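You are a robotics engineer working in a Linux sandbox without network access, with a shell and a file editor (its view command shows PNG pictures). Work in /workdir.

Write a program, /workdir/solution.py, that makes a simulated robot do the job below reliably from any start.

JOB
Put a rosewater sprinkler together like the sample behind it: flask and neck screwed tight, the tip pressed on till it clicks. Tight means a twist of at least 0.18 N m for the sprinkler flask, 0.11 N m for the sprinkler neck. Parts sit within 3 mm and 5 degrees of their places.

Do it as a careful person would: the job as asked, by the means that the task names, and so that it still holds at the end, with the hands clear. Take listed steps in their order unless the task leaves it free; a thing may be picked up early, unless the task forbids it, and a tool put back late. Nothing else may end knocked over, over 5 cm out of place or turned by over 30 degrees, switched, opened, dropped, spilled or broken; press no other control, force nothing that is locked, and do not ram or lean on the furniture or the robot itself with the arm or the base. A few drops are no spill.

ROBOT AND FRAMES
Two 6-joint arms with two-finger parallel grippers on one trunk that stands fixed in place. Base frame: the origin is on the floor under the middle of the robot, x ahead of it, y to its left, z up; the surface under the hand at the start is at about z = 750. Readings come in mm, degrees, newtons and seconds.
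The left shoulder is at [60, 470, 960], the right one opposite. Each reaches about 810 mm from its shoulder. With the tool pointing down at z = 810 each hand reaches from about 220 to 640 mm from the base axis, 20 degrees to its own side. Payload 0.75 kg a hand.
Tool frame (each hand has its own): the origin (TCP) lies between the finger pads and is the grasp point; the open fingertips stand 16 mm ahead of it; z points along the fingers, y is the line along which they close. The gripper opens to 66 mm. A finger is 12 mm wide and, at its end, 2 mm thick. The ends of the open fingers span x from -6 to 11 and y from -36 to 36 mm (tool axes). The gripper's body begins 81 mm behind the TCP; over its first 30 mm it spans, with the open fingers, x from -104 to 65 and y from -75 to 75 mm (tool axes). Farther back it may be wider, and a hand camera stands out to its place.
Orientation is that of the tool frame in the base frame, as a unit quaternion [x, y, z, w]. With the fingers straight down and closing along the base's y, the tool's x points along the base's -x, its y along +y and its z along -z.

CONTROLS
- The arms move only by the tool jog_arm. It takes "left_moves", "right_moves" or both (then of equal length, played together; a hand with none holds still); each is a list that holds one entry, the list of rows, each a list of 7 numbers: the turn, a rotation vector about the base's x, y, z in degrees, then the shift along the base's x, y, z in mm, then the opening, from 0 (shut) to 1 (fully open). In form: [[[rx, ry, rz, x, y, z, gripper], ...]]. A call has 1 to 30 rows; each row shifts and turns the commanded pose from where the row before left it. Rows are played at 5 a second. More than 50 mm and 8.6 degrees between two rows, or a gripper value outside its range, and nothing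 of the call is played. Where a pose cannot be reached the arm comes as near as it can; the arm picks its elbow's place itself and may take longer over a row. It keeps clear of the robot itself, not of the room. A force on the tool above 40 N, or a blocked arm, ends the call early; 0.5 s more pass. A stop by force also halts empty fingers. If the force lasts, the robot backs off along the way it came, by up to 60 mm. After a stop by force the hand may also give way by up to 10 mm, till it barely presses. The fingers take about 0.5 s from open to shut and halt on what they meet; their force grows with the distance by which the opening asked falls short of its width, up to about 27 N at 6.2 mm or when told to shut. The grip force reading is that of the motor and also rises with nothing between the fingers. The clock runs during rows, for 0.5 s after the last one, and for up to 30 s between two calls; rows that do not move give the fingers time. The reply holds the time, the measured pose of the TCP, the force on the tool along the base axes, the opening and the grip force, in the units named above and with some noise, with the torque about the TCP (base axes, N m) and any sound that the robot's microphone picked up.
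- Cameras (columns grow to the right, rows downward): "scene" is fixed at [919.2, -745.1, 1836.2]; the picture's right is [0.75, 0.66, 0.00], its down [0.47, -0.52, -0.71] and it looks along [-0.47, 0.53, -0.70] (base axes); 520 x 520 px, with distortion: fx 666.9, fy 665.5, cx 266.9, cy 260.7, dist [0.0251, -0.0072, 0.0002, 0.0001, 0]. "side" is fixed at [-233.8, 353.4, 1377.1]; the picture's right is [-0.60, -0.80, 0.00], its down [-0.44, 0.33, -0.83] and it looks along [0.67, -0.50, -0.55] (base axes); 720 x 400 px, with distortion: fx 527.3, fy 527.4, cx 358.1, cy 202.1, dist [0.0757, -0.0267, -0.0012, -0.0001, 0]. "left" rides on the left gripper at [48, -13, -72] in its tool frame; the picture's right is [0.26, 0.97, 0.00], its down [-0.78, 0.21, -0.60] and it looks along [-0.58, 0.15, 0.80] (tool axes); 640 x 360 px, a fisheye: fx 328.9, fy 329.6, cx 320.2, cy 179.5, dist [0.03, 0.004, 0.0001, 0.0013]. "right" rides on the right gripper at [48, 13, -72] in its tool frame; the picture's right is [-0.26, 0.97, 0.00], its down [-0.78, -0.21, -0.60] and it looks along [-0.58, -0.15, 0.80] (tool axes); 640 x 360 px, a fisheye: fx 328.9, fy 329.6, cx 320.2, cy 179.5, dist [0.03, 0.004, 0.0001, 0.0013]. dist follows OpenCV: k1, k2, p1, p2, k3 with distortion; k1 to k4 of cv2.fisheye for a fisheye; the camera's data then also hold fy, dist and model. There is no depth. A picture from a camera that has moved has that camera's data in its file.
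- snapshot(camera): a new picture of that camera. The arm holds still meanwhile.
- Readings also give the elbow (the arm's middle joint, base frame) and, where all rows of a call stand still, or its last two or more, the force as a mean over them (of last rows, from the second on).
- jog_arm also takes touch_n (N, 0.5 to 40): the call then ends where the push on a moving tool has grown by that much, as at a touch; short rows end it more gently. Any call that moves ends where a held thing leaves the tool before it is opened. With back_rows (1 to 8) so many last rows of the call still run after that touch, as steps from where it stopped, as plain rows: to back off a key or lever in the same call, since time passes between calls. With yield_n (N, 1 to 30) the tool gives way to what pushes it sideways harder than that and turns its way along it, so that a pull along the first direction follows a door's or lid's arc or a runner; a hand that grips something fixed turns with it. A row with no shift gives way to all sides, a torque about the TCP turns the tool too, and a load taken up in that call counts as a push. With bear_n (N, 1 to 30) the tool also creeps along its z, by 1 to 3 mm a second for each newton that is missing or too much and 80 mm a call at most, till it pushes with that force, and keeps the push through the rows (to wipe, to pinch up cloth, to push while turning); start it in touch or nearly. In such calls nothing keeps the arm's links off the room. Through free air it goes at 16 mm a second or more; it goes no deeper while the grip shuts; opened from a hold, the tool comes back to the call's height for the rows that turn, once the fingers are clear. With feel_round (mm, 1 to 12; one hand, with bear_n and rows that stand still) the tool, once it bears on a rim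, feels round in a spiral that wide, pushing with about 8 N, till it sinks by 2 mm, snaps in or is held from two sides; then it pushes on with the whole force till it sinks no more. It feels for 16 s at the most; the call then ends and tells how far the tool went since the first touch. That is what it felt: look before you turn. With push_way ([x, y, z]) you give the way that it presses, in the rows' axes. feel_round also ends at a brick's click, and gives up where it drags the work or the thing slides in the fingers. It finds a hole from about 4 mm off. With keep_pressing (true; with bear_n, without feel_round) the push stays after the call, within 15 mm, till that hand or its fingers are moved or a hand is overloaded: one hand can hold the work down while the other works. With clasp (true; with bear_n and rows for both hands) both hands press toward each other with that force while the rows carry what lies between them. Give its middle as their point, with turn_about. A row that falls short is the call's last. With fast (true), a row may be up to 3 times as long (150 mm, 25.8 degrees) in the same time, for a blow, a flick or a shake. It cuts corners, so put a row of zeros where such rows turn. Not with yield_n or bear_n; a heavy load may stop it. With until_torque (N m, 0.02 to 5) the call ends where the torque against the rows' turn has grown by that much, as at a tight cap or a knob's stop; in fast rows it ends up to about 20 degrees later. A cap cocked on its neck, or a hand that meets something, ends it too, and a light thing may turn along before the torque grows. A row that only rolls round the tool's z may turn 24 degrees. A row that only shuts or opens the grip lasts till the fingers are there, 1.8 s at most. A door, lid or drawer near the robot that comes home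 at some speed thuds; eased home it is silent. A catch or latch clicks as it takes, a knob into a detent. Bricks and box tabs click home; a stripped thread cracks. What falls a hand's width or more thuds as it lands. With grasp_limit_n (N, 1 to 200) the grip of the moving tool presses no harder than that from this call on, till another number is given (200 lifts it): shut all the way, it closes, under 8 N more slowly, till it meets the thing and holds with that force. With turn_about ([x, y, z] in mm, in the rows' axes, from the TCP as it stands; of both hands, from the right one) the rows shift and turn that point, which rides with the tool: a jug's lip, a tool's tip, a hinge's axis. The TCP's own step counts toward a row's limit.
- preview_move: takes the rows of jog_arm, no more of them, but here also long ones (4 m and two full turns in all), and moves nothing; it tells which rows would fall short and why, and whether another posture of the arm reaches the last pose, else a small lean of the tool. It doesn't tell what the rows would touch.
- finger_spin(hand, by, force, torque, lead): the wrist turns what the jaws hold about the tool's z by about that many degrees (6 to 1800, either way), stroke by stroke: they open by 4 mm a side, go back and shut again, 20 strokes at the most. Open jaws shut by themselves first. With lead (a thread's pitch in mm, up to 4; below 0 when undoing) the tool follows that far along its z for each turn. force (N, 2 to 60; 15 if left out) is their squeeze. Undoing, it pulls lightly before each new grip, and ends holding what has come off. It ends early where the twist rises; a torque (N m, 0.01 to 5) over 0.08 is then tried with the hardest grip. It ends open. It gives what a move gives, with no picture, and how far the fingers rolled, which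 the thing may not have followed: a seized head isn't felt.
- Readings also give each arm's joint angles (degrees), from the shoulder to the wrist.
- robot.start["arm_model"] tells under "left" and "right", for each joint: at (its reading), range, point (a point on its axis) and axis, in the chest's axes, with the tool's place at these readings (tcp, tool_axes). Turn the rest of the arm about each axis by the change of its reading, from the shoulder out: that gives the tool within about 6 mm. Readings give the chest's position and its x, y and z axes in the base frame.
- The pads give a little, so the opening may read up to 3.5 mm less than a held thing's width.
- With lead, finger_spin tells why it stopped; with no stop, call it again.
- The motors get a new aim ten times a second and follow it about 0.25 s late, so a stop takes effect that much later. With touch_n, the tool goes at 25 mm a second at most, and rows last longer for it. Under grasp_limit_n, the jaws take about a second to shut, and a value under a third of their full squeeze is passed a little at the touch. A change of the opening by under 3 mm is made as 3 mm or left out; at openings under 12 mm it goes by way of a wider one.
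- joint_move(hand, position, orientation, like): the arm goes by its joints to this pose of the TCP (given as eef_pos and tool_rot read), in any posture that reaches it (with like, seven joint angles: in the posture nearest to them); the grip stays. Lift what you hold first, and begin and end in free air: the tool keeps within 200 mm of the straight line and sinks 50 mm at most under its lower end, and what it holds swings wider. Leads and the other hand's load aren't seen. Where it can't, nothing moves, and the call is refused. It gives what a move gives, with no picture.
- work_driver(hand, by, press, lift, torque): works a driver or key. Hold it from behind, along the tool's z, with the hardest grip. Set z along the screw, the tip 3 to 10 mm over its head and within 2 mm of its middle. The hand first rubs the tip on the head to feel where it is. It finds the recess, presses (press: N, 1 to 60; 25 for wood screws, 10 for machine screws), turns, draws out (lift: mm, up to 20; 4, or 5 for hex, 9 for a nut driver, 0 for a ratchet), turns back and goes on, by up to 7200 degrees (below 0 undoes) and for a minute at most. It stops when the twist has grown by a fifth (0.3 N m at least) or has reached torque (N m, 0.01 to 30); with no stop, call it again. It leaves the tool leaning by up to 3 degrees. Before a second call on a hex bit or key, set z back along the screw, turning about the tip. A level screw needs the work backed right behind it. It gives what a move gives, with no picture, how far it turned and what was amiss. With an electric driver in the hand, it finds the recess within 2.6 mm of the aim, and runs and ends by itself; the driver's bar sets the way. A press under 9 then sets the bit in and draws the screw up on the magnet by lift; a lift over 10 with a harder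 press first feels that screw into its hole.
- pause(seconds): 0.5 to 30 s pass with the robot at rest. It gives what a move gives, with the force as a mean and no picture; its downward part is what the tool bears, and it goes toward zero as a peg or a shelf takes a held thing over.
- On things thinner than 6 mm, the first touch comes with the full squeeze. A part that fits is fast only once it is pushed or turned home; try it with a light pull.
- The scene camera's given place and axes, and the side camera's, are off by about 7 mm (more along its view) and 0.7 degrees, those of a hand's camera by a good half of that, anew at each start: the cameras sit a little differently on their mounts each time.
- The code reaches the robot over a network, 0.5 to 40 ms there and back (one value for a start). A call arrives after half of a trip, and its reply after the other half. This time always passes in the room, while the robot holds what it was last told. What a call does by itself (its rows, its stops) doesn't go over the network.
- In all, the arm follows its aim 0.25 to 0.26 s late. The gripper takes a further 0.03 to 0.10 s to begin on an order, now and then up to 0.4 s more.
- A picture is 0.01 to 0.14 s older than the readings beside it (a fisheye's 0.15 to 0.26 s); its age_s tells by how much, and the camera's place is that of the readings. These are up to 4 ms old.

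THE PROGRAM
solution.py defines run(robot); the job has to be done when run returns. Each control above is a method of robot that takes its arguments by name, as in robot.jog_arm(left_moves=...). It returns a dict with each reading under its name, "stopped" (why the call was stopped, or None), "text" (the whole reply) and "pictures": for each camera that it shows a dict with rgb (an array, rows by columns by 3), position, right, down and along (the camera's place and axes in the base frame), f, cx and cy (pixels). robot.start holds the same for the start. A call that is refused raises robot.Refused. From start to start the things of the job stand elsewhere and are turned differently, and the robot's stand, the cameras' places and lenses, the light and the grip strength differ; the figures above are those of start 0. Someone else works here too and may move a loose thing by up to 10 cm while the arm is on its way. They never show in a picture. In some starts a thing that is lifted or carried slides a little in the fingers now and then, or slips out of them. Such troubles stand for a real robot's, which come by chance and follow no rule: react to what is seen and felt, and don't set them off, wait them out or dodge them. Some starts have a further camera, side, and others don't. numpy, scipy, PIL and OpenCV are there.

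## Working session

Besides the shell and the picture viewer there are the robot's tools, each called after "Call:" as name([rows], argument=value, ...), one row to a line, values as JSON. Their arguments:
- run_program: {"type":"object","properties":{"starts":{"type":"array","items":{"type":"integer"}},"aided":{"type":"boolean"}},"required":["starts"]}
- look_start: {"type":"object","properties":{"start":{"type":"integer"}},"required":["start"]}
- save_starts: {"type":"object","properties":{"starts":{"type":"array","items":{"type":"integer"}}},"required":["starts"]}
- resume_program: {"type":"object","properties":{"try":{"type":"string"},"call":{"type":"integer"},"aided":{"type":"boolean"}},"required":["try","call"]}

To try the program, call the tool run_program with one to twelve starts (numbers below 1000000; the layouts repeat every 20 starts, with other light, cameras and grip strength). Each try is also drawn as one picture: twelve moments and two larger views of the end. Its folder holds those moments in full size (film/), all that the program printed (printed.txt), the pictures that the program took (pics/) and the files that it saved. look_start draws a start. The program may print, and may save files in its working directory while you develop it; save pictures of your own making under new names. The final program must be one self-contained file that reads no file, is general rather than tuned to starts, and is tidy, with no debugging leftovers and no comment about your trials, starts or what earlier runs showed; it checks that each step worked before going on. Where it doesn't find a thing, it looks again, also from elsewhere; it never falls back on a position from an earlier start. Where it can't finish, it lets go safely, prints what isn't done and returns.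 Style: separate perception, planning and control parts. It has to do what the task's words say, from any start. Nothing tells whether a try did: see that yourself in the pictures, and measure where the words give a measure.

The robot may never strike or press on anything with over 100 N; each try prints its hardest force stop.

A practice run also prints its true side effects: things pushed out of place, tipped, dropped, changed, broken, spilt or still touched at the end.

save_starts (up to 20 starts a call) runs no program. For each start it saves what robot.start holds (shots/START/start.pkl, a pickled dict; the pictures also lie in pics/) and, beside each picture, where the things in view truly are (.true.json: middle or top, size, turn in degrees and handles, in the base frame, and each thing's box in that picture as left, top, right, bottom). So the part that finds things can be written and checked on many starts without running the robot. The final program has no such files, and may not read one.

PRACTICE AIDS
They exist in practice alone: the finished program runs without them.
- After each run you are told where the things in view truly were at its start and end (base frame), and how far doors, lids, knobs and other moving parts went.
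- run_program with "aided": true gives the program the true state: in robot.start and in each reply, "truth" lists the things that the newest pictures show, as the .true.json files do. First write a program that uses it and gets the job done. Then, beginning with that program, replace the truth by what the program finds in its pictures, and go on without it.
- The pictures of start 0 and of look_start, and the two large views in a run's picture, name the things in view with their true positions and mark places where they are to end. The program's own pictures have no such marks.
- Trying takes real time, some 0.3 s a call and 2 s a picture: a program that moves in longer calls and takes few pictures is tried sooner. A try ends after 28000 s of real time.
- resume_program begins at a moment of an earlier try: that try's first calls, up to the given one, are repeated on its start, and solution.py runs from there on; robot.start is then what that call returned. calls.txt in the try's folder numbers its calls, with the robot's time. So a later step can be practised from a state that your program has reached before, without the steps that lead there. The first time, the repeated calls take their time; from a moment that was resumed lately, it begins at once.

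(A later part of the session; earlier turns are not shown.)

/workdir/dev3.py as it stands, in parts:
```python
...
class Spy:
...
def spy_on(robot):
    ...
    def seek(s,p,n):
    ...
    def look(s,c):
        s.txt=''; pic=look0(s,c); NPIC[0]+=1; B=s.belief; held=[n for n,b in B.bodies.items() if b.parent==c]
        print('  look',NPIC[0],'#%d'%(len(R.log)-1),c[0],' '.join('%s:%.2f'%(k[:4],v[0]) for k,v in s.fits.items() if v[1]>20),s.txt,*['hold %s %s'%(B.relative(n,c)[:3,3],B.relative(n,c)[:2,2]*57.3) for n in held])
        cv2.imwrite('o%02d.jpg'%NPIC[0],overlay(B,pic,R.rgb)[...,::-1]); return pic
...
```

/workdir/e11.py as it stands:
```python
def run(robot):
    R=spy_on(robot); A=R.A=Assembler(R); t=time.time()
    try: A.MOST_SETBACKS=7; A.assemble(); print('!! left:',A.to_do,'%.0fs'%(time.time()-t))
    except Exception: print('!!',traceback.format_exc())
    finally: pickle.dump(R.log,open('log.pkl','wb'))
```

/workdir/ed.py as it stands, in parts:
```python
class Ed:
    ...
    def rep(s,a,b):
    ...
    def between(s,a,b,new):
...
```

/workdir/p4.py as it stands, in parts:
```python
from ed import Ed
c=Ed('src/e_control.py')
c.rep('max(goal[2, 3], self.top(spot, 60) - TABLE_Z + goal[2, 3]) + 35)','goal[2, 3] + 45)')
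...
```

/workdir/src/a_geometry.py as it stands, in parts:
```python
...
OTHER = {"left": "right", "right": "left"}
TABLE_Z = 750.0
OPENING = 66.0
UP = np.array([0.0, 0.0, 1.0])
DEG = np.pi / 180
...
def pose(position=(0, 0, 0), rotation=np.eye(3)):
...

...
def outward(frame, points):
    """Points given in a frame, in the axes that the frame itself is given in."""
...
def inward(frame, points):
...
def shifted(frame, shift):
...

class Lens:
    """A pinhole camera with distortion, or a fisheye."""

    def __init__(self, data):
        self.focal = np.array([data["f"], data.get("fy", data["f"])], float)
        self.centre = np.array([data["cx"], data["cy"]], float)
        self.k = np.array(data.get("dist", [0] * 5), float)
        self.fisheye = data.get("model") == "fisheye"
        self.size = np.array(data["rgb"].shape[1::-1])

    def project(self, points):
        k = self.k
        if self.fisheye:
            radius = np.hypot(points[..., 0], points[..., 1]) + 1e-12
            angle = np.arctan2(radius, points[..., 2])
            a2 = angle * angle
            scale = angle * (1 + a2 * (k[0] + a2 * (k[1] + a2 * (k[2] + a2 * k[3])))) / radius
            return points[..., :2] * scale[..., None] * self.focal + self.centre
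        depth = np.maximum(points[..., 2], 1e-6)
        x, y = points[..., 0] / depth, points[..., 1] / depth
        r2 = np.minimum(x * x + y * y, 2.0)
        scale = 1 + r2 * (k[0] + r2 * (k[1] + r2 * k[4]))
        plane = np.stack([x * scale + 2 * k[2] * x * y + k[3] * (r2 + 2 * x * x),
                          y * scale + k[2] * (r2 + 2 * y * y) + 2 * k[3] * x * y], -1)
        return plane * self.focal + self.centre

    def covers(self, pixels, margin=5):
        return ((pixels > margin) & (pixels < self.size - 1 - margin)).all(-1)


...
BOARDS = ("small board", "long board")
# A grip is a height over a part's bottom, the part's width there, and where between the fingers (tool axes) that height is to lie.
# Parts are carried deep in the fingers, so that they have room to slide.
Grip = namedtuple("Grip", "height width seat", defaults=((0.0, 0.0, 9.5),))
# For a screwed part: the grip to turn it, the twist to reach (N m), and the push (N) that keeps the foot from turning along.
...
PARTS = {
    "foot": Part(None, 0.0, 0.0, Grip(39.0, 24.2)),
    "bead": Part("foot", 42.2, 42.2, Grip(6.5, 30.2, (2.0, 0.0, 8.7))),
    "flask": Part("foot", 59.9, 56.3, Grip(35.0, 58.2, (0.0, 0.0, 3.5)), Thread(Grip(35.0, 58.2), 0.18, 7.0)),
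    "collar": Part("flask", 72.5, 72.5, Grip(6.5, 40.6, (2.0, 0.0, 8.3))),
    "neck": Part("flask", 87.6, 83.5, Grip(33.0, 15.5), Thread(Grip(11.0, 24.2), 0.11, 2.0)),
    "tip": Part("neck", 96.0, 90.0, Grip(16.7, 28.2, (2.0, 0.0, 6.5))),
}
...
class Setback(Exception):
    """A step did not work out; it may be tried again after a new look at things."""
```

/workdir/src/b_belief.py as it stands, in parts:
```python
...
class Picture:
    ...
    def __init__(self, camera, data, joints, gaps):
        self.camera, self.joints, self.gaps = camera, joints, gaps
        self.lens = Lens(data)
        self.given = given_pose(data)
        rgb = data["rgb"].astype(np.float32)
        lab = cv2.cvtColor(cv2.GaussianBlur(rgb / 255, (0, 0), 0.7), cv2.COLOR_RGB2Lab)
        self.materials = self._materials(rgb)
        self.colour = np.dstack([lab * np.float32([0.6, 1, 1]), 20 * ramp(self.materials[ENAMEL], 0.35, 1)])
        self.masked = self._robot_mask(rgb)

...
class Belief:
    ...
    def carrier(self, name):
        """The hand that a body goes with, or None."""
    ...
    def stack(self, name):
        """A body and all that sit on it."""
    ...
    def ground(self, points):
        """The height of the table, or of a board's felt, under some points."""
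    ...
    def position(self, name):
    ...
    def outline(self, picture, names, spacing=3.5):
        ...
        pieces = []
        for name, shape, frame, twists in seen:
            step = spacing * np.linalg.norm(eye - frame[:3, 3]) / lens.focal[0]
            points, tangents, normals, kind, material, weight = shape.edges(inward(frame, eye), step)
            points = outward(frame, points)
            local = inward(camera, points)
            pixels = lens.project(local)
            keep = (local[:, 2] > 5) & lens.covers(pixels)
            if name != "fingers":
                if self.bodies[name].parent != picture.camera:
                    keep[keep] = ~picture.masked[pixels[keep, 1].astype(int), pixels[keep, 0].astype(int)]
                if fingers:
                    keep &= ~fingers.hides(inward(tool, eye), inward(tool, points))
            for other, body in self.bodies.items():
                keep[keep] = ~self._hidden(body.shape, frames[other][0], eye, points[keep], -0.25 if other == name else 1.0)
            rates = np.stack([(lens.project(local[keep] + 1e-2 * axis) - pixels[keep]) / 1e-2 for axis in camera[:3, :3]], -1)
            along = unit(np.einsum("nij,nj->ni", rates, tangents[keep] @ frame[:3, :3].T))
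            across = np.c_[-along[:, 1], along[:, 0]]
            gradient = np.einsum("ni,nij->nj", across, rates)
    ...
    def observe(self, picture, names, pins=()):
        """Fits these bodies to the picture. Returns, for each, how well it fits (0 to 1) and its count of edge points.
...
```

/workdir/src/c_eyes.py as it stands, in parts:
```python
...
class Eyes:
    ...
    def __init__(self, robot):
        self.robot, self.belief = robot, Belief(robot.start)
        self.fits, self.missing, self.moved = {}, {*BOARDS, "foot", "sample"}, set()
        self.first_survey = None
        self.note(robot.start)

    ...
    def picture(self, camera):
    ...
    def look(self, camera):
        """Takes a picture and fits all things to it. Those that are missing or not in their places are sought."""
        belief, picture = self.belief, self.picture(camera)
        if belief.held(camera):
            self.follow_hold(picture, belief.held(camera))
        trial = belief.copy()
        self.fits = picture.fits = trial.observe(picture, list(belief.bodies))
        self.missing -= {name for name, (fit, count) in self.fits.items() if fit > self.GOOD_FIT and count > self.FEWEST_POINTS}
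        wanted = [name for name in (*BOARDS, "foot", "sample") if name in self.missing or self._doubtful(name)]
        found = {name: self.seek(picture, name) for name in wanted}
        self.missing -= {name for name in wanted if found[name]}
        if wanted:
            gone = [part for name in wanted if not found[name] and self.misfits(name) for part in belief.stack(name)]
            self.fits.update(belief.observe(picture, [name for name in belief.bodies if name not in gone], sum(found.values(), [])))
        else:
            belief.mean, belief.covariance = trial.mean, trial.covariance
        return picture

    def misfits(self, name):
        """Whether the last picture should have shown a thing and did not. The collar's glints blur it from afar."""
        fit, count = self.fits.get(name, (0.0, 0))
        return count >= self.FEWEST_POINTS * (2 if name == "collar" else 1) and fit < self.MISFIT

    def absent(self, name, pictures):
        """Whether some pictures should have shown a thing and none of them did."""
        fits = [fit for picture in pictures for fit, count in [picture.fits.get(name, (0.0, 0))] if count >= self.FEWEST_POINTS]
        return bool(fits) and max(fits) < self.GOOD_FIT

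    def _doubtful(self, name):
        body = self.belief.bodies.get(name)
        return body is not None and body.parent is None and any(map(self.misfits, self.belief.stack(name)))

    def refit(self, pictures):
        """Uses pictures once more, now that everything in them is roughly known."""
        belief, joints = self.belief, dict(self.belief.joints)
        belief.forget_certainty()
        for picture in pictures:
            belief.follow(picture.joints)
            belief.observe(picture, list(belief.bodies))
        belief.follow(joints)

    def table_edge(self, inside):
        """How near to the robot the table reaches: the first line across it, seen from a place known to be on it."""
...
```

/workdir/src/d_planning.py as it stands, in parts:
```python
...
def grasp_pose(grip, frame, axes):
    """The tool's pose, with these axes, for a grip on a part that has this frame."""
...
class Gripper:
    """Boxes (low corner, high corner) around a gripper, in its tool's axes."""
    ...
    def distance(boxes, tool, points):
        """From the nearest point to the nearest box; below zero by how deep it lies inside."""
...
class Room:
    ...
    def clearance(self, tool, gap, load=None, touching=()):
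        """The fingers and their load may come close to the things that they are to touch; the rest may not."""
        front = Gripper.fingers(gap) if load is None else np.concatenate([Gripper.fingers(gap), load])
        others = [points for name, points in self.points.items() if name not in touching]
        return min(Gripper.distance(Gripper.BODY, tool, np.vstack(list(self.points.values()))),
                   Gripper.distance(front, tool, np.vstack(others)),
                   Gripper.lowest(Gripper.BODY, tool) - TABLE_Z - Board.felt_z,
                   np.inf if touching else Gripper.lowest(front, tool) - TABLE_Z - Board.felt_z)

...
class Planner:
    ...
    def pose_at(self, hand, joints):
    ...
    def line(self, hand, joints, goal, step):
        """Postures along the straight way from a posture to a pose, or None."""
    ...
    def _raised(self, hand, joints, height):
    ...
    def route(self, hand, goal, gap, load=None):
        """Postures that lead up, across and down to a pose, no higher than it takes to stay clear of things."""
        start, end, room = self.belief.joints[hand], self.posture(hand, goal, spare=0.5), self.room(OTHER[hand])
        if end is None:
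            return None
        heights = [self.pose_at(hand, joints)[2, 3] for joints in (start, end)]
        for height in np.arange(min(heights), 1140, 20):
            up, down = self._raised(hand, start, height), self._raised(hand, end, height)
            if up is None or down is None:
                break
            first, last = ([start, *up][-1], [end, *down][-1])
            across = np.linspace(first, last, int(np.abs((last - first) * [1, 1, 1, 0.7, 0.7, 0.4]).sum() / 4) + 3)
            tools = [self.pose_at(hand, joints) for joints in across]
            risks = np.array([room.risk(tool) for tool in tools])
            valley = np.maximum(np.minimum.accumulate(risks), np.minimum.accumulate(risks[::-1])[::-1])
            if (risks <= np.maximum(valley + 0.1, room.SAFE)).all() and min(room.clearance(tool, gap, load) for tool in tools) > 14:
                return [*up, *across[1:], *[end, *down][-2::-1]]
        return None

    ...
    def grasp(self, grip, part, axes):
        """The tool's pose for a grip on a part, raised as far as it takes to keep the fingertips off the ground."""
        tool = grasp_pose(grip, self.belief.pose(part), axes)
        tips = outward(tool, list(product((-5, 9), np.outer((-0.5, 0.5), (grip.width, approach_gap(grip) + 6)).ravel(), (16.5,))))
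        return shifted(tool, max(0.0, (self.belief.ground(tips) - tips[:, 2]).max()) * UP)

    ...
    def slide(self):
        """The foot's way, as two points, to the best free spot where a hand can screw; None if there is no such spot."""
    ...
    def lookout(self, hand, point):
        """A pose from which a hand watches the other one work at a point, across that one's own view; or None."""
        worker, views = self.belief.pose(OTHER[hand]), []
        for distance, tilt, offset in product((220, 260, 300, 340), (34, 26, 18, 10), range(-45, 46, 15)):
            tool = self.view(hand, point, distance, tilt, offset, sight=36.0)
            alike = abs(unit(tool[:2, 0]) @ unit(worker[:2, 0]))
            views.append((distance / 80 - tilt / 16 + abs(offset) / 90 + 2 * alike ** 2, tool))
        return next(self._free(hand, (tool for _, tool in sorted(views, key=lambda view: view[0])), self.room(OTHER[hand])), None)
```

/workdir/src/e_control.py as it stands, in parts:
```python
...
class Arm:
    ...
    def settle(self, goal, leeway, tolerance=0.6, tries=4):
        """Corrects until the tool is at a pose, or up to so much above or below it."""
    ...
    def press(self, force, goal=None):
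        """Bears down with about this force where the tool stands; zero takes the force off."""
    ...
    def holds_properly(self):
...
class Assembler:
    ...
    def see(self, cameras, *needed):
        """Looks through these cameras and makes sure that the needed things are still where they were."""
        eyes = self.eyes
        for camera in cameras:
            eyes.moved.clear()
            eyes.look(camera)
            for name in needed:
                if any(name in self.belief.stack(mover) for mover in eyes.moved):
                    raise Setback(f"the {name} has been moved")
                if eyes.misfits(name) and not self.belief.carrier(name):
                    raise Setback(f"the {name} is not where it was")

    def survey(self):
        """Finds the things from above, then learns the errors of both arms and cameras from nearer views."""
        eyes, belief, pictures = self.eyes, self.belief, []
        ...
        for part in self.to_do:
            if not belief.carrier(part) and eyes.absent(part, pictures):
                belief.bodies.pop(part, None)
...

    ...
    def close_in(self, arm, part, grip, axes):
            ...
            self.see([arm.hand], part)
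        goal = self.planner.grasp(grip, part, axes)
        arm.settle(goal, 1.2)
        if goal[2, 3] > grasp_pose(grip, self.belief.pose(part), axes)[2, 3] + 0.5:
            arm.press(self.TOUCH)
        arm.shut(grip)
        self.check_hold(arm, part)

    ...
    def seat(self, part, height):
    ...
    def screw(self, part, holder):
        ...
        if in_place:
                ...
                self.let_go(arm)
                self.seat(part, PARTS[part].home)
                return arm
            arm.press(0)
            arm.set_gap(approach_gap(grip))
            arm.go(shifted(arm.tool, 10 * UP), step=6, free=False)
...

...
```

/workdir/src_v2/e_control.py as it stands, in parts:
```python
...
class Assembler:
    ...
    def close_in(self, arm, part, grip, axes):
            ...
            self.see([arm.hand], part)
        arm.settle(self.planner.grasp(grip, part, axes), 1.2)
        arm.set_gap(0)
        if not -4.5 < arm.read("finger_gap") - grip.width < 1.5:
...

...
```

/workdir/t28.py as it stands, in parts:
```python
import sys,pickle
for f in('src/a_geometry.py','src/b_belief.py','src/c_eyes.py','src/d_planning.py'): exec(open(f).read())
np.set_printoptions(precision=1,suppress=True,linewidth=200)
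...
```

View /workdir/v/a.png

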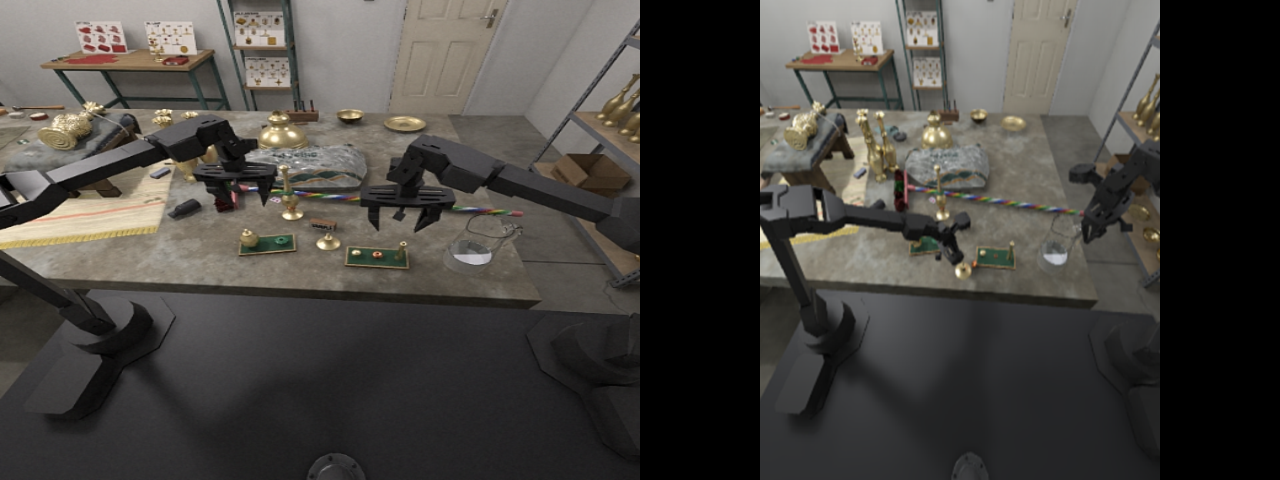

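```bash
cd /workdir && cat > p5.py <<'EOF'
from ed import Ed
g=Ed('src/a_geometry.py')
g.rep('TABLE_Z = 750.0\n','TABLE_Z = 750.0\nTRUNK_FRONT, TRUNK_TOP = 180.0, 842.0\n')
g.rep('Grip(16.7, 28.2, (2.0, 0.0, 6.5)))','Grip(16.7, 28.2, (2.0, 0.0, 10.0)))')
g.rep('''# Parts are carried deep in the fingers, so that they have room to slide.
''','''# A part has room to slide where it lies deep in the fingers; the tip lies less deep, as pressing drives it inward.
''')
g.rep('''class Lens:''','''def behind_trunk(eye, points):
    """Which points of the work area the robot's trunk, a wide platform, hides from an eye."""
    share = (TRUNK_FRONT - eye[0]) / np.maximum(points[..., 0] - eye[0], 1e-6)
    return (share > 0) & (eye[2] + share * (points[..., 2] - eye[2]) < TRUNK_TOP + 3)


class Lens:''')
b=Ed('src/b_belief.py')
b.rep('''            if name != "fingers":
''','''            if name != "fingers":
                keep &= ~behind_trunk(eye, points)
''')
e=Ed('src/c_eyes.py')
e.rep('self.fits, self.missing, self.moved = {}, {*BOARDS, "foot", "sample"}, set()','self.missing, self.moved = {*BOARDS, "foot", "sample"}, set()')
e.between('        self.fits = picture.fits = trial','    def refit','''        picture.fits = trial.observe(picture, list(belief.bodies))
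        self.missing -= {name for name in picture.fits if self.shows(picture, name)}
        wanted = [name for name in (*BOARDS, "foot", "sample") if name in self.missing or self._doubtful(picture, name)]
        found = {name: self.seek(picture, name) for name in wanted}
        self.missing -= {name for name in wanted if found[name]}
        if wanted:
            gone = [part for name in wanted if not found[name] and self.misses(picture, name) for part in belief.stack(name)]
            picture.fits.update(belief.observe(picture, [name for name in belief.bodies if name not in gone], sum(found.values(), [])))
        else:
            belief.mean, belief.covariance = trial.mean, trial.covariance
        return picture

    def shows(self, picture, name):
        """Whether a picture clearly shows a thing in its place."""
        fit, count = picture.fits.get(name, (0.0, 0))
        return count >= self.FEWEST_POINTS and fit > self.GOOD_FIT

    def misses(self, picture, name):
        """Whether a picture should have shown a thing and did not. The collar's glints blur it from afar."""
        fit, count = picture.fits.get(name, (0.0, 0))
        return count >= self.FEWEST_POINTS * (2 if name == "collar" else 1) and fit < self.MISFIT

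    def gone(self, name, pictures):
        """Whether a thing is clearly missing in one of some pictures and shows in none."""
        return any(self.misses(picture, name) for picture in pictures) and self.unconfirmed(name, pictures)

    def unconfirmed(self, name, pictures):
        """Whether the place of a thing is in view in some pictures and none of them clearly shows it."""
        in_view = any(picture.fits.get(name, (0.0, 0))[1] >= self.FEWEST_POINTS for picture in pictures)
        return in_view and not any(self.shows(picture, name) for picture in pictures)

    def _doubtful(self, picture, name):
        body = self.belief.bodies.get(name)
        return body is not None and body.parent is None and any(self.misses(picture, part) for part in self.belief.stack(name))

''')
Ed('src/b_belief.py').rep('self.camera, self.joints, self.gaps = camera, joints, gaps','self.camera, self.joints, self.gaps, self.fits = camera, joints, gaps, {}')
p=Ed('src/d_planning.py')
p.rep('''        return min(Gripper.distance(Gripper.BODY, tool, np.vstack(list(self.points.values()))),
''','''        return min((outward(tool, Gripper.SKIN)[:, ::2] - [TRUNK_FRONT, TRUNK_TOP]).max(1).min(),
                   Gripper.distance(Gripper.BODY, tool, np.vstack(list(self.points.values()))),
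''')
p.between('        for height in np.arange(min(heights), 1140, 20):','            tools = [self.pose_at','''        for swing, height in product((True, False), np.arange(min(heights), 1140, 20)):
            up, down = self._raised(hand, start, height), self._raised(hand, end, height)
            if up is None or down is None:
                continue
            first, last = ([start, *up][-1], [end, *down][-1])
            count = int(np.abs((last - first) * [1, 1, 1, 0.7, 0.7, 0.4]).sum() / 4) + 3
            across = np.linspace(first, last, count)[1:] if swing else self.line(hand, first, self.pose_at(hand, last), 25)
            if across is None:
                continue
''')
p.rep('for joints in across]','for joints in (first, *across)]').rep('*across[1:], *[end','*across, *[end')
p.rep('"""Postures that lead up, across and down to a pose, no higher than it takes to stay clear of things."""','"""Postures that lead up, across (in a swing, or else straight) and down to a pose, no higher than it takes to stay clear."""')
p.rep('''        return shifted(tool, max(0.0, (self.belief.ground(tips) - tips[:, 2]).max()) * UP)''','''        ground = self.belief.ground(tips)
        margin = 1.0 if np.ptp(ground) else -0.5
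        return shifted(tool, max(0.0, (ground + margin - tips[:, 2]).max()) * UP)''')
p.rep('raised as far as it takes to keep the fingertips off the ground."""','raised till the fingertips just touch level ground, or clear a board\'s edge."""')
p.rep('''            views.append((distance / 80 - tilt / 16 + abs(offset) / 90 + 2 * alike ** 2, tool))''','''            hidden = behind_trunk(outward(tool, self.belief.mounts[hand][:3, 3]), self.belief.position("foot") + 10 * UP)
            views.append((distance / 80 - tilt / 16 + abs(offset) / 90 + 2 * alike ** 2 + 0.7 * hidden, tool))''')
c=Ed('src/e_control.py')
c.between('        eyes = self.eyes\n        for camera in cameras:','    def survey','''        eyes = self.eyes
        eyes.moved.clear()
        pictures = [eyes.look(camera) for camera in cameras]
        for name in needed:
            if any(name in self.belief.stack(mover) for mover in eyes.moved):
                raise Setback(f"the {name} has been moved")
            if eyes.gone(name, pictures) and not self.belief.carrier(name):
                raise Setback(f"the {name} is not where it was")

''')
c.rep('eyes.absent(part','eyes.unconfirmed(part')
c.rep('''        goal = self.planner.grasp(grip, part, axes)
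        arm.settle(goal, 1.2)
        if goal[2, 3] > grasp_pose(grip, self.belief.pose(part), axes)[2, 3] + 0.5:
            arm.press(self.TOUCH)
''','''        arm.settle(self.planner.grasp(grip, part, axes), 1.2)
''')
c.rep('''                self.seat(part, PARTS[part].home)
                break
''','''                self.seat(part, PARTS[part].home)
            if clicked or not arm.holds_properly():
                break
''')
Ed('dev3.py').rep('s.fits.items()','pic.fits.items()')
Ed('e11.py').rep('A.MOST_SETBACKS=7; ','')
EOF
python p5.py; export OMP_NUM_THREADS=1; python t28.py | tail -1; python t8.py 2>&1 | cut -c1-200
```

```text
True
 0 edge 258 move   0+ 61 site 352,48 L513 R595 | foot l 0/ -40 0.6 | bead r12/-120 1.9 | flas l 0/ -40 0.3 | coll l 0/  20 0.2 | neck r20/-120 3.2 | tip r20/   0 2.0 0.4 5.0s
 1 edge 259 move   0+115 site 353,48 L513 R595 | foot r28/   0 1.5 | bead r12/-100 1.8 | flas l 0/ -60 0.5 | coll l 0/   0 0.0 | neck r20/-100 3.1 | tip r20/   0 2.0 0.3 5.4s
 2 edge 261 move   0+128 site 331,63 L488 R598 | foot l 0/ -60 0.7 | bead r12/-100 1.9 | flas l 0/ -40 0.4 | coll l 0/   0 0.0 | neck r20/-100 3.1 | tip l12/ -20 1.8 0.3 5.0s
 3 edge 257 move   0+114 site 315,-40 L570 R499 | foot r12/  40 1.2 | bead r12/-120 1.9 | flas l 0/ -20 1.1 | coll l12/  20 0.9 | neck r 0/  60 0.5 | tip r 0/ -20 2.1 0.3 3.6s
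 4 edge 259 move   0+132 site 329,-33 L570 R512 | foot r12/  40 1.4 | bead r12/-100 1.8 | flas l 0/ -20 1.3 | coll l12/   0 0.6 | neck r 0/  80 0.7 | tip r 0/ -40 1.1 0.3 2.4s
 5 edge 258 move   0+ 80 site 340,-41 L583 R512 | foot r12/   0 0.6 | bead r12/-100 1.7 | flas l12/  40 2.0 | coll l12/   0 0.9 | neck r 0/  59 0.5 | tip r12/   0 0.6 0.3 1.7s
 6 edge 257 move   0+ 95 site 327,65 L484 R599 | foot l 0/ -20 0.2 | bead r12/-120 2.5 | flas l 0/ -40 0.5 | coll l 0/   0 0.0 | neck r20/ -40 2.9 | tip r28/   0 1.4 0.3 5.7s
 7 edge 256 move   0+102 site 310,69 L472 R594 | foot l 0/ -39 0.5 | bead r12/-120 1.9 | flas l 0/ -20 0.2 | coll l 0/  40 0.6 | neck r20/-140 3.2 | tip l12/  60 2.0 0.3 7.2s
 8 edge 359 move  69+153 site 411,-66 L641 R535 | foot l28/   0 1.5 | bead r12/ -60 1.5 | flas l28/  40 3.5 | coll l28/  20 2.3 | neck r 0/ 100 1.2 | tip r28/  80 2.8 0.3 6.9s
 9 edge 210 move   0+116 site 304,77 L462 R599 | foot l 0/  40 0.3 | bead l20/ -20 1.8 | flas l 0/ -60 0.5 | coll l 0/  40 0.3 | neck l36/   0 2.5 | tip r28/   0 1.4 0.3 5.9s
10 edge 258 move   0+123 site 334,-36 L575 R512 | foot l28/   0 1.4 | bead r12/ -99 1.8 | flas l 0/ -20 1.4 | coll l12/   0 0.6 | neck r 0/  60 0.5 | tip r12/   0 0.6 0.3 2.9s
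11 edge 308 move   0+ 99 site 366,87 L490 R635 | foot l 0/ -60 0.9 | bead l20/   0 3.7 | flas l 0/ -40 0.3 | coll l 0/ -20 0.2 | neck l36/   0 3.2 | tip r36/ -20 3.0 0.3 8.5s
12 edge 260 move   0+  0 site 447,109 L529 R696 | foot l 0/ -40 1.6 | bead l28/   0 1.8 | flas l 0/ -20 1.0 | coll l12/  20 1.0 | neck l36/   0 3.4 | tip l12/   0 0.6 0.3 4.2s
13 edge 266 move   0+ 82 site 324,67 L482 R598 | foot l 0/   0 0.0 | bead r12/-140 2.0 | flas l 0/ -40 0.3 | coll l 0/ -40 0.3 | neck r20/ -60 2.9 | tip r28/   0 1.4 0.3 5.0s
14 edge 309 move   0+145 site 367,-55 L609 R516 | foot r20/ -40 1.7 | bead r12/-100 1.8 | flas l12/  20 2.5 | coll l20/   0 1.0 | neck r 0/  60 0.5 | tip r12/   0 0.6 0.3 3.4s
15 edge 257 move   0+129 site 315,129 L426 R651 | foot l 0/ -40 0.3 | bead l20/   0 1.0 | flas l 0/ -40 0.3 | coll l 0/   0 0.2 | neck l36/   0 2.5 | tip l 0/   0 0.0 0.3 2.6s
16 edge 259 move   0+141 site 317,70 L474 R598 | foot l12/  40 1.2 | bead r12/-120 2.0 | flas l 0/ -40 0.3 | coll l 0/ -40 0.3 | neck r20/-140 3.1 | tip r28/   0 1.4 0.3 6.1s
17 edge 306 move   0+168 site 364,-55 L607 R514 | foot l28/   0 1.5 | bead r12/-140 1.9 | flas l12/  40 2.7 | coll l20/   0 1.0 | neck r 0/  20 0.2 | tip r12/  20 0.9 0.3 3.4s
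18 edge 259 move   0+ 81 site 347,-42 L587 R514 | foot r 0/  40 0.5 | bead r12/-100 1.8 | flas l12/  40 1.9 | coll l20/   0 1.1 | neck r 0/  80 0.7 | tip r12/ -20 1.0 0.3 2.2s
19 edge 257 move   0+118 site 339,61 L494 R599 | foot l 0/ -60 1.5 | bead r12/-140 2.1 | flas l 0/ -40 0.3 | coll l 0/ -40 0.3 | neck r20/ -60 3.0 | tip l12/ -20 2.3 0.3 7.1s
```

```bash
cd /workdir && sed -n '/== put_on left bead/,/== screw/p' runs/039_start12/dev.txt | grep "^     \|^==\|MOVED\|slid" | cut -c1-150 | sed 's/roll.*F \[/F[/; s/Tz [-0-9.]* //' | head -36; sed -n '/== put_on left collar/,/FITTED/p' runs/039_start12/dev.txt | grep "^     \|^==\|MOVED\|slid" | cut -c1-150 | sed 's/roll.*F \[/F[/; s/Tz [-0-9.]* //'
```

```text
== put_on left bead #52
     bead #57 rel [  0.72   0.45 101.98] tilt 1.4 z 865.5 F[4.3, -4.4, -2.1] gap 29.3 T y117 t1 z850 fy72
     bead #60 rel [-2.74 -1.42 79.9 ] tilt 0.5 z 843.4 F[-3.5, 3.3, 1.6] gap 29.3 T y118 t2 z828 fy72
     bead #63 rel [-1.86 -0.48 72.34] tilt 0.1 z 836.0 F[-4.5, 5.3, 0.8] gap 29.3 T y117 t3 z820 fy72
     bead #67 rel [ 2.83 -1.92 67.68] tilt 1.0 z 831.3 F[0.2, 0.7, 5.8] gap 29.3 T y117 t2 z816 fy72
     bead #68 rel [ 1.93 -1.17 67.49] tilt 0.5 z 831.1 F[-1.9, 2.6, 4.5] gap 29.3 T y117 t3 z816 fy72
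     bead #69 rel [ 1.95 -1.13 67.39] tilt 0.5 z 831.0 F[-2.5, 2.5, 7.7] gap 29.3 T y117 t3 z816 fy72
     bead #71 rel [ 1.73 -2.   67.64] tilt 1.5 z 831.3 F[-2.5, 2.5, 7.7] gap 29.3 T y117 t3 z816 fy72
     bead #74 rel [ 1.39 -1.02 80.91] tilt 2.2 z 844.7 F[-0.5, 0.4, -5.3] gap 29.3 T y117 t3 z830 fy72
     bead #77 rel [-1.55 -0.08 78.74] tilt 0.5 z 842.8 F[-4.7, 3.3, 0.3] gap 29.3 T y117 t5 z826 fy72
     bead #80 rel [-1.22  0.37 73.32] tilt 0.2 z 837.4 F[-5.9, 6.7, 0.4] gap 29.3 T y117 t6 z821 fy72
     bead #82 rel [ 0.36 -0.35 63.59] tilt 0.1 z 827.7 F[-2.5, 1.6, 1.2] gap 29.3 T y117 t6 z811 fy72
     bead #83 rel [ 2.03 -1.28 44.23] tilt 0.2 z 808.3 F[0.1, 0.7, 3.3] gap 29.3 T y117 t6 z792 fy72
     bead #84 rel [ 1.83 -1.08 43.32] tilt 0.1 z 807.4 F[-0.4, 0.0, 5.2] gap 29.3 T y117 t6 z791 fy72
     bead #85 rel [ 1.47 -0.8  42.06] tilt 0.1 z 806.2 F[-2.6, 2.0, 6.5] gap 29.3 T y117 t1 z792 fy72
     bead #87 rel [-0.98  0.11 42.57] tilt 1.7 z 806.2 F[-2.6, 2.0, 6.5] gap 29.3 T y117 t1 z792 fy72
     bead #93 rel [-0.47 -0.06 42.14] tilt 0.3 z 847.7 F[-0.4, -0.9, -5.8] gap 55.2 FITTED T y117 t0 z792 fy72
== take flask #93
== put_on left flask #108
     flask #114 rel [-1.54  0.15 90.39] tilt 0.7 z 878.3 F[-3.5, 4.5, -1.4] gap 56.4 T y33 t1 z839 fy72
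     flask #117 rel [ 1.44 -1.71 80.83] tilt 0.1 z 868.7 F[1.0, -0.7, 0.1] gap 56.4 T y33 t1 z830 fy72
     flask #120 rel [-0.63 -0.39 71.26] tilt 0.2 z 859.1 F[3.4, -3.0, -1.8] gap 56.4 T y33 t1 z821 fy72
     flask #125 rel [ 1.02 -1.91 67.05] tilt 0.4 z 854.9 F[-3.1, 2.1, 4.2] gap 56.4 T y33 t0 z817 fy72
     flask #126 rel [ 1.02 -1.91 67.05] tilt 0.4 z 854.9 F[0.7, -0.4, 5.3] gap 56.4 T y33 t1 z817 fy72
     flask #127 rel [ 1.26 -3.38 66.67] tilt 0.7 z 854.5 F[4.6, -6.4, 8.8] gap 56.2 T y33 t3 z815 fy72
     flask #129 rel [-0.09 -2.76 66.87] tilt 1.6 z 854.6 F[4.6, -6.4, 8.8] gap 56.2 T y33 t3 z815 fy72
     flask #132 rel [-1.   -1.63 79.66] tilt 2.5 z 867.3 F[0.0, -1.0, -6.6] gap 56.2 T y33 t3 z828 fy72
     flask #135 rel [ 0.08 -0.86 80.77] tilt 0.2 z 868.4 F[11.1, -10.1, -4.3] gap 56.2 T y33 t1 z830 fy72
     flask #138 rel [ 0.37 -1.75 76.2 ] tilt 0.2 z 863.9 F[0.9, -0.8, 1.5] gap 56.2 T y33 t1 z825 fy72
     flask #140 rel [ 0.91 -0.41 65.08] tilt 0.3 z 852.8 F[1.8, -0.9, 0.6] gap 56.2 T y33 t1 z814 fy72
     flask #141 rel [ 0.81 -0.52 63.79] tilt 0.3 z 851.5 F[1.2, -0.2, 0.4] gap 56.2 T y33 t1 z813 fy72
     flask #142 rel [ 0.8   0.62 60.02] tilt 0.3 z 847.7 F[-1.1, 1.6, 6.1] gap 56.2 T y33 t0 z810 fy72
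     flask #144 rel [ 0.2  -0.32 59.96] tilt 0.8 z 847.6 F[-1.1, 1.6, 6.1] gap 56.2 T y33 t0 z810 fy72
== screw flask left #144
== put_on left collar #262
!! slid collar [ 0.8 -0.6  5.2] 5deg #266
     collar #267 rel [  0.21   0.76 112.81] tilt 5.4 z 939.2 F[-3.5, 3.4, -2.2] gap 38.2 T y60 t4 z916 fy57
     collar #270 rel [  0.88  -1.87 109.53] tilt 0.4 z 935.8 F[8.2, -7.4, -1.1] gap 38.2 T y60 t4 z913 fy57
     collar #273 rel [ 1.18 -0.05 98.64] tilt 0.3 z 925.0 F[0.0, -0.3, 1.3] gap 38.2 T y60 t5 z901 fy57
     collar #278 rel [ 0.91 -1.81 92.58] tilt 0.6 z 918.9 F[-2.1, 0.5, 7.6] gap 38.2 T y59 t4 z896 fy57
     collar #279 rel [ 0.47 -1.49 92.39] tilt 0.5 z 918.7 F[-2.3, 1.6, 6.4] gap 38.2 T y59 t4 z896 fy57
     collar #280 rel [ 0.34 -1.32 92.37] tilt 0.4 z 918.7 F[-2.4, 2.2, 5.9] gap 38.2 T y60 t4 z896 fy57
     collar #282 rel [-0.11 -2.32 92.61] tilt 0.5 z 918.9 F[-2.4, 2.2, 5.9] gap 38.2 T y60 t4 z896 fy57
     collar #285 rel [ -1.15  -1.73 105.31] tilt 2.2 z 931.6 F[0.5, 1.0, -5.1] gap 38.2 T y60 t3 z910 fy57
     collar #288 rel [  0.76  -1.18 107.61] tilt 0.3 z 933.8 F[8.7, -8.1, -1.0] gap 38.2 T y60 t5 z911 fy57
     collar #291 rel [-0.12 -0.93 99.54] tilt 0.3 z 925.7 F[0.6, -0.5, 1.9] gap 38.2 T y60 t5 z902 fy57
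     collar #293 rel [ 0.51  0.07 89.27] tilt 0.3 z 915.4 F[2.2, -1.3, 2.8] gap 38.2 T y60 t5 z892 fy57
     collar #294 rel [ 0.5   0.32 87.04] tilt 0.2 z 913.2 F[1.8, -0.1, 1.7] gap 38.2 T y60 t5 z890 fy57
     collar #295 rel [ 0.85  1.51 73.53] tilt 0.2 z 899.7 F[2.5, -1.9, 5.3] gap 38.2 T y60 t5 z877 fy57
     collar #296 rel [ 1.28  1.3  73.34] tilt 0.1 z 899.5 F[3.5, -1.1, 8.2] gap 38.2 T y60 t5 z876 fy57
     collar #298 rel [-0.1   0.58 73.3 ] tilt 0.6 z 899.7 F[3.5, -1.1, 8.2] gap 38.2 T y60 t5 z876 fy57
     collar #304 rel [ 0.15  0.16 71.78] tilt 0.3 z 930.1 F[-0.1, -1.0, -4.1] gap 64.3 FITTED T y60 t0 z878 fy57
```

```bash
cd /workdir && sed -n '/FOUND/,/FITTED/p' runs/039_start15/dev.txt | grep "^     \|^==\|MOVED\|slid\|hold" | cut -c1-190 | sed 's/roll.*F \[/F[/; s/Tz [-0-9.]* //; s/l smal.*bead/bead/' | grep -v "^  look.* r " | head -70
```

```text
     bead #106 rel [  81.89 -161.58   20.05] tilt 0.0 z 1086.2 F[1.5, -1.1, -0.6] gap 26.0 FOUND long board [[  0.     0.     1.  ]
== take bead #106
  look 34 #126 l long:0.55 neck:0.43 tip:0.38 bead:0.42  hold [ 3.31  0.01 13.49] [-11.78   0.07]
  look 35 #129 l long:0.57 neck:0.43 bead:0.51  hold [ 3.93 -0.11 12.79] [-11.17  -0.25]
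== put_on left bead #129
== withdraw #130
== survey #137
     bead #168 rel [  33.45 -164.35   10.53] tilt 61.2 z 1086.5 F[0.7, 0.0, -1.3] gap 26.0 FOUND None [[ -0.81  -0.33   0.48]
== take bead #168
  look 52 #191 bead:0.48  hold [-0.39 -0.5  14.68] [27.12  1.41]
  look 53 #194 bead:0.53  hold [-0.47 -0.56 15.09] [26.32  2.71]
== put_on left bead #194
  look 54 #199 bead:0.54  hold [-0.46 -0.68 15.04] [25.86  3.07]
     bead #200 rel [ 1.59 -0.53 99.11] tilt 0.1 z 862.7 F[4.9, -6.8, -3.1] gap 29.1 T y115 t179 z847 fy133
  look 56 #202 bead:0.52  hold [-0.42 -0.72 15.02] [25.65  3.27]
     bead #203 rel [ 0.62  0.25 82.14] tilt 0.2 z 845.7 F[1.5, -0.8, 2.8] gap 29.1 T y115 t179 z830 fy133
  look 58 #205 bead:0.51  hold [-0.42 -0.74 15.02] [25.61  3.34]
     bead #206 rel [ 0.03  0.12 73.75] tilt 0.3 z 837.3 F[-0.3, -1.2, 2.5] gap 29.1 T y115 t179 z821 fy133
     bead #208 rel [-0.07  0.21 63.65] tilt 0.2 z 827.2 F[1.4, -2.7, 1.6] gap 29.1 T y115 t180 z811 fy133
     bead #209 rel [-0.05  0.54 44.24] tilt 0.1 z 807.8 F[-2.6, 4.1, 9.3] gap 29.1 T y115 t180 z792 fy133
     bead #210 rel [-0.08  0.58 44.27] tilt 0.1 z 807.8 F[0.3, 0.1, 11.4] gap 29.1 T y115 t180 z792 fy133
     bead #211 rel [ 0.04  0.56 44.15] tilt 0.1 z 807.7 F[1.3, 0.0, 13.7] gap 29.1 T y115 t180 z792 fy133
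  look 60 #212 bead:0.48  hold [-0.29 -0.78 14.78] [25.36  3.86]
     bead #213 rel [-1.15  0.13 43.85] tilt 0.6 z 807.2 F[1.3, 0.0, 13.7] gap 29.1 T y115 t180 z792 fy133
  look 62 #215 bead:0.51  hold [-0.32 -0.83 14.86] [25.32  3.86]
     bead #216 rel [-1.86  1.2  80.6 ] tilt 1.0 z 844.0 F[2.0, -0.7, -4.5] gap 29.1 T y115 t179 z829 fy133
  look 64 #218 bead:0.50  hold [-0.36 -0.81 14.9 ] [25.36  3.81]
     bead #219 rel [-2.43  0.95 80.25] tilt 0.3 z 843.7 F[6.2, -9.1, -3.2] gap 29.1 T y115 t180 z828 fy133
  look 66 #221 bead:0.50  hold [-0.37 -0.81 14.92] [25.43  3.84]
     bead #222 rel [-1.95  1.3  73.59] tilt 0.5 z 837.0 F[-4.0, 5.4, 0.9] gap 29.1 T y115 t180 z821 fy133
     bead #227 rel [-0.12 -0.05 62.83] tilt 0.2 z 826.3 F[-0.6, 0.7, 2.9] gap 29.1 T y115 t179 z810 fy133
     bead #228 rel [ 0.02 -0.15 44.42] tilt 0.1 z 807.9 F[-0.8, 1.9, 7.8] gap 29.1 T y114 t180 z792 fy133
     bead #229 rel [ 0.26 -0.12 44.1 ] tilt 0.1 z 807.6 F[4.4, -5.7, 14.1] gap 29.1 T y114 t180 z792 fy133
     bead #230 rel [ 0.17 -0.12 44.  ] tilt 0.1 z 807.5 F[0.2, 1.1, 12.5] gap 29.1 T y115 t180 z792 fy133
  look 68 #231 bead:0.48  hold [-0.2  -0.83 14.63] [25.4   4.45]
     bead #232 rel [-0.68 -0.43 43.82] tilt 0.7 z 807.0 F[0.2, 1.1, 12.5] gap 29.1 T y115 t180 z792 fy133
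  look 70 #234 bead:0.51  hold [-0.22 -0.89 14.66] [25.38  4.48]
     bead #235 rel [-2.22  1.29 80.64] tilt 0.7 z 843.9 F[0.8, -1.1, -5.4] gap 29.1 T y115 t180 z829 fy133
  look 72 #237 bead:0.51  hold [-0.24 -0.89 14.7 ] [25.35  4.51]
     bead #238 rel [-2.38  0.68 80.49] tilt 0.2 z 843.7 F[-1.1, 1.1, 1.0] gap 29.1 T y114 t179 z828 fy133
  look 74 #240 bead:0.51  hold [-0.25 -0.89 14.73] [25.35  4.54]
     bead #241 rel [-1.8   0.12 74.01] tilt 0.3 z 837.3 F[-3.4, 5.2, 1.7] gap 29.1 T y114 t180 z822 fy133
     bead #243 rel [-0.01  0.22 63.63] tilt 0.4 z 826.9 F[0.9, -1.7, 1.4] gap 29.1 T y114 t179 z811 fy133
     bead #244 rel [ 0.37  0.76 44.32] tilt 0.1 z 807.6 F[-6.1, 7.1, 7.5] gap 29.1 T y114 t179 z792 fy133
     bead #245 rel [ 0.77  0.37 44.01] tilt 0.1 z 807.3 F[1.1, -0.7, 11.2] gap 29.1 T y114 t180 z792 fy133
     bead #246 rel [ 0.77  0.28 43.91] tilt 0.2 z 807.2 F[1.3, -0.6, 14.2] gap 29.1 T y114 t180 z792 fy133
  look 76 #247 bead:0.48  hold [-0.05 -0.91 14.49] [25.13  4.92]
     bead #248 rel [-0.54  0.04 43.73] tilt 0.3 z 806.8 F[1.3, -0.6, 14.2] gap 29.1 T y114 t180 z792 fy133
  look 78 #250 bead:0.52  hold [-0.05 -0.93 14.58] [24.98  4.91]
     bead #251 rel [-1.76  1.49 80.28] tilt 0.6 z 843.4 F[0.7, -0.5, -6.3] gap 29.1 T y114 t180 z829 fy133
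  look 80 #253 bead:0.51  hold [-0.07 -0.93 14.61] [24.99  4.91]
     bead #254 rel [-1.04 -0.7  81.  ] tilt 0.0 z 844.2 F[3.1, -5.7, -3.7] gap 29.1 T y114 t180 z829 fy133
  look 82 #256 bead:0.50  hold [-0.08 -0.93 14.64] [24.95  4.91]
     bead #257 rel [-0.14 -0.65 74.26] tilt 0.2 z 837.4 F[0.5, -1.3, 1.9] gap 29.1 T y114 t179 z822 fy133
     bead #259 rel [-0.17  0.48 62.1 ] tilt 0.2 z 825.3 F[-2.6, 3.4, 1.3] gap 29.1 T y114 t180 z810 fy133
     bead #260 rel [ 0.04  0.85 43.91] tilt 0.2 z 807.1 F[-1.0, 1.4, 12.0] gap 29.1 T y114 t180 z792 fy133
     bead #261 rel [ 0.14  0.83 43.79] tilt 0.1 z 806.9 F[3.4, -3.0, 13.0] gap 29.1 T y114 t180 z792 fy133
     bead #262 rel [ 0.18  0.8  43.58] tilt 0.2 z 806.7 F[4.0, -4.4, 14.4] gap 29.1 T y114 t180 z792 fy133
  look 84 #263 bead:0.48  hold [ 0.16 -0.96 14.29] [24.75  5.36]
     bead #264 rel [-0.96  0.28 43.63] tilt 0.4 z 806.4 F[4.0, -4.4, 14.4] gap 29.1 T y114 t180 z792 fy133
     bead #270 rel [-0.32  0.25 42.43] tilt 0.2 z 846.4 F[0.3, -1.3, -5.1] gap 55.2 FITTED T y114 t180 z792 fy133
```

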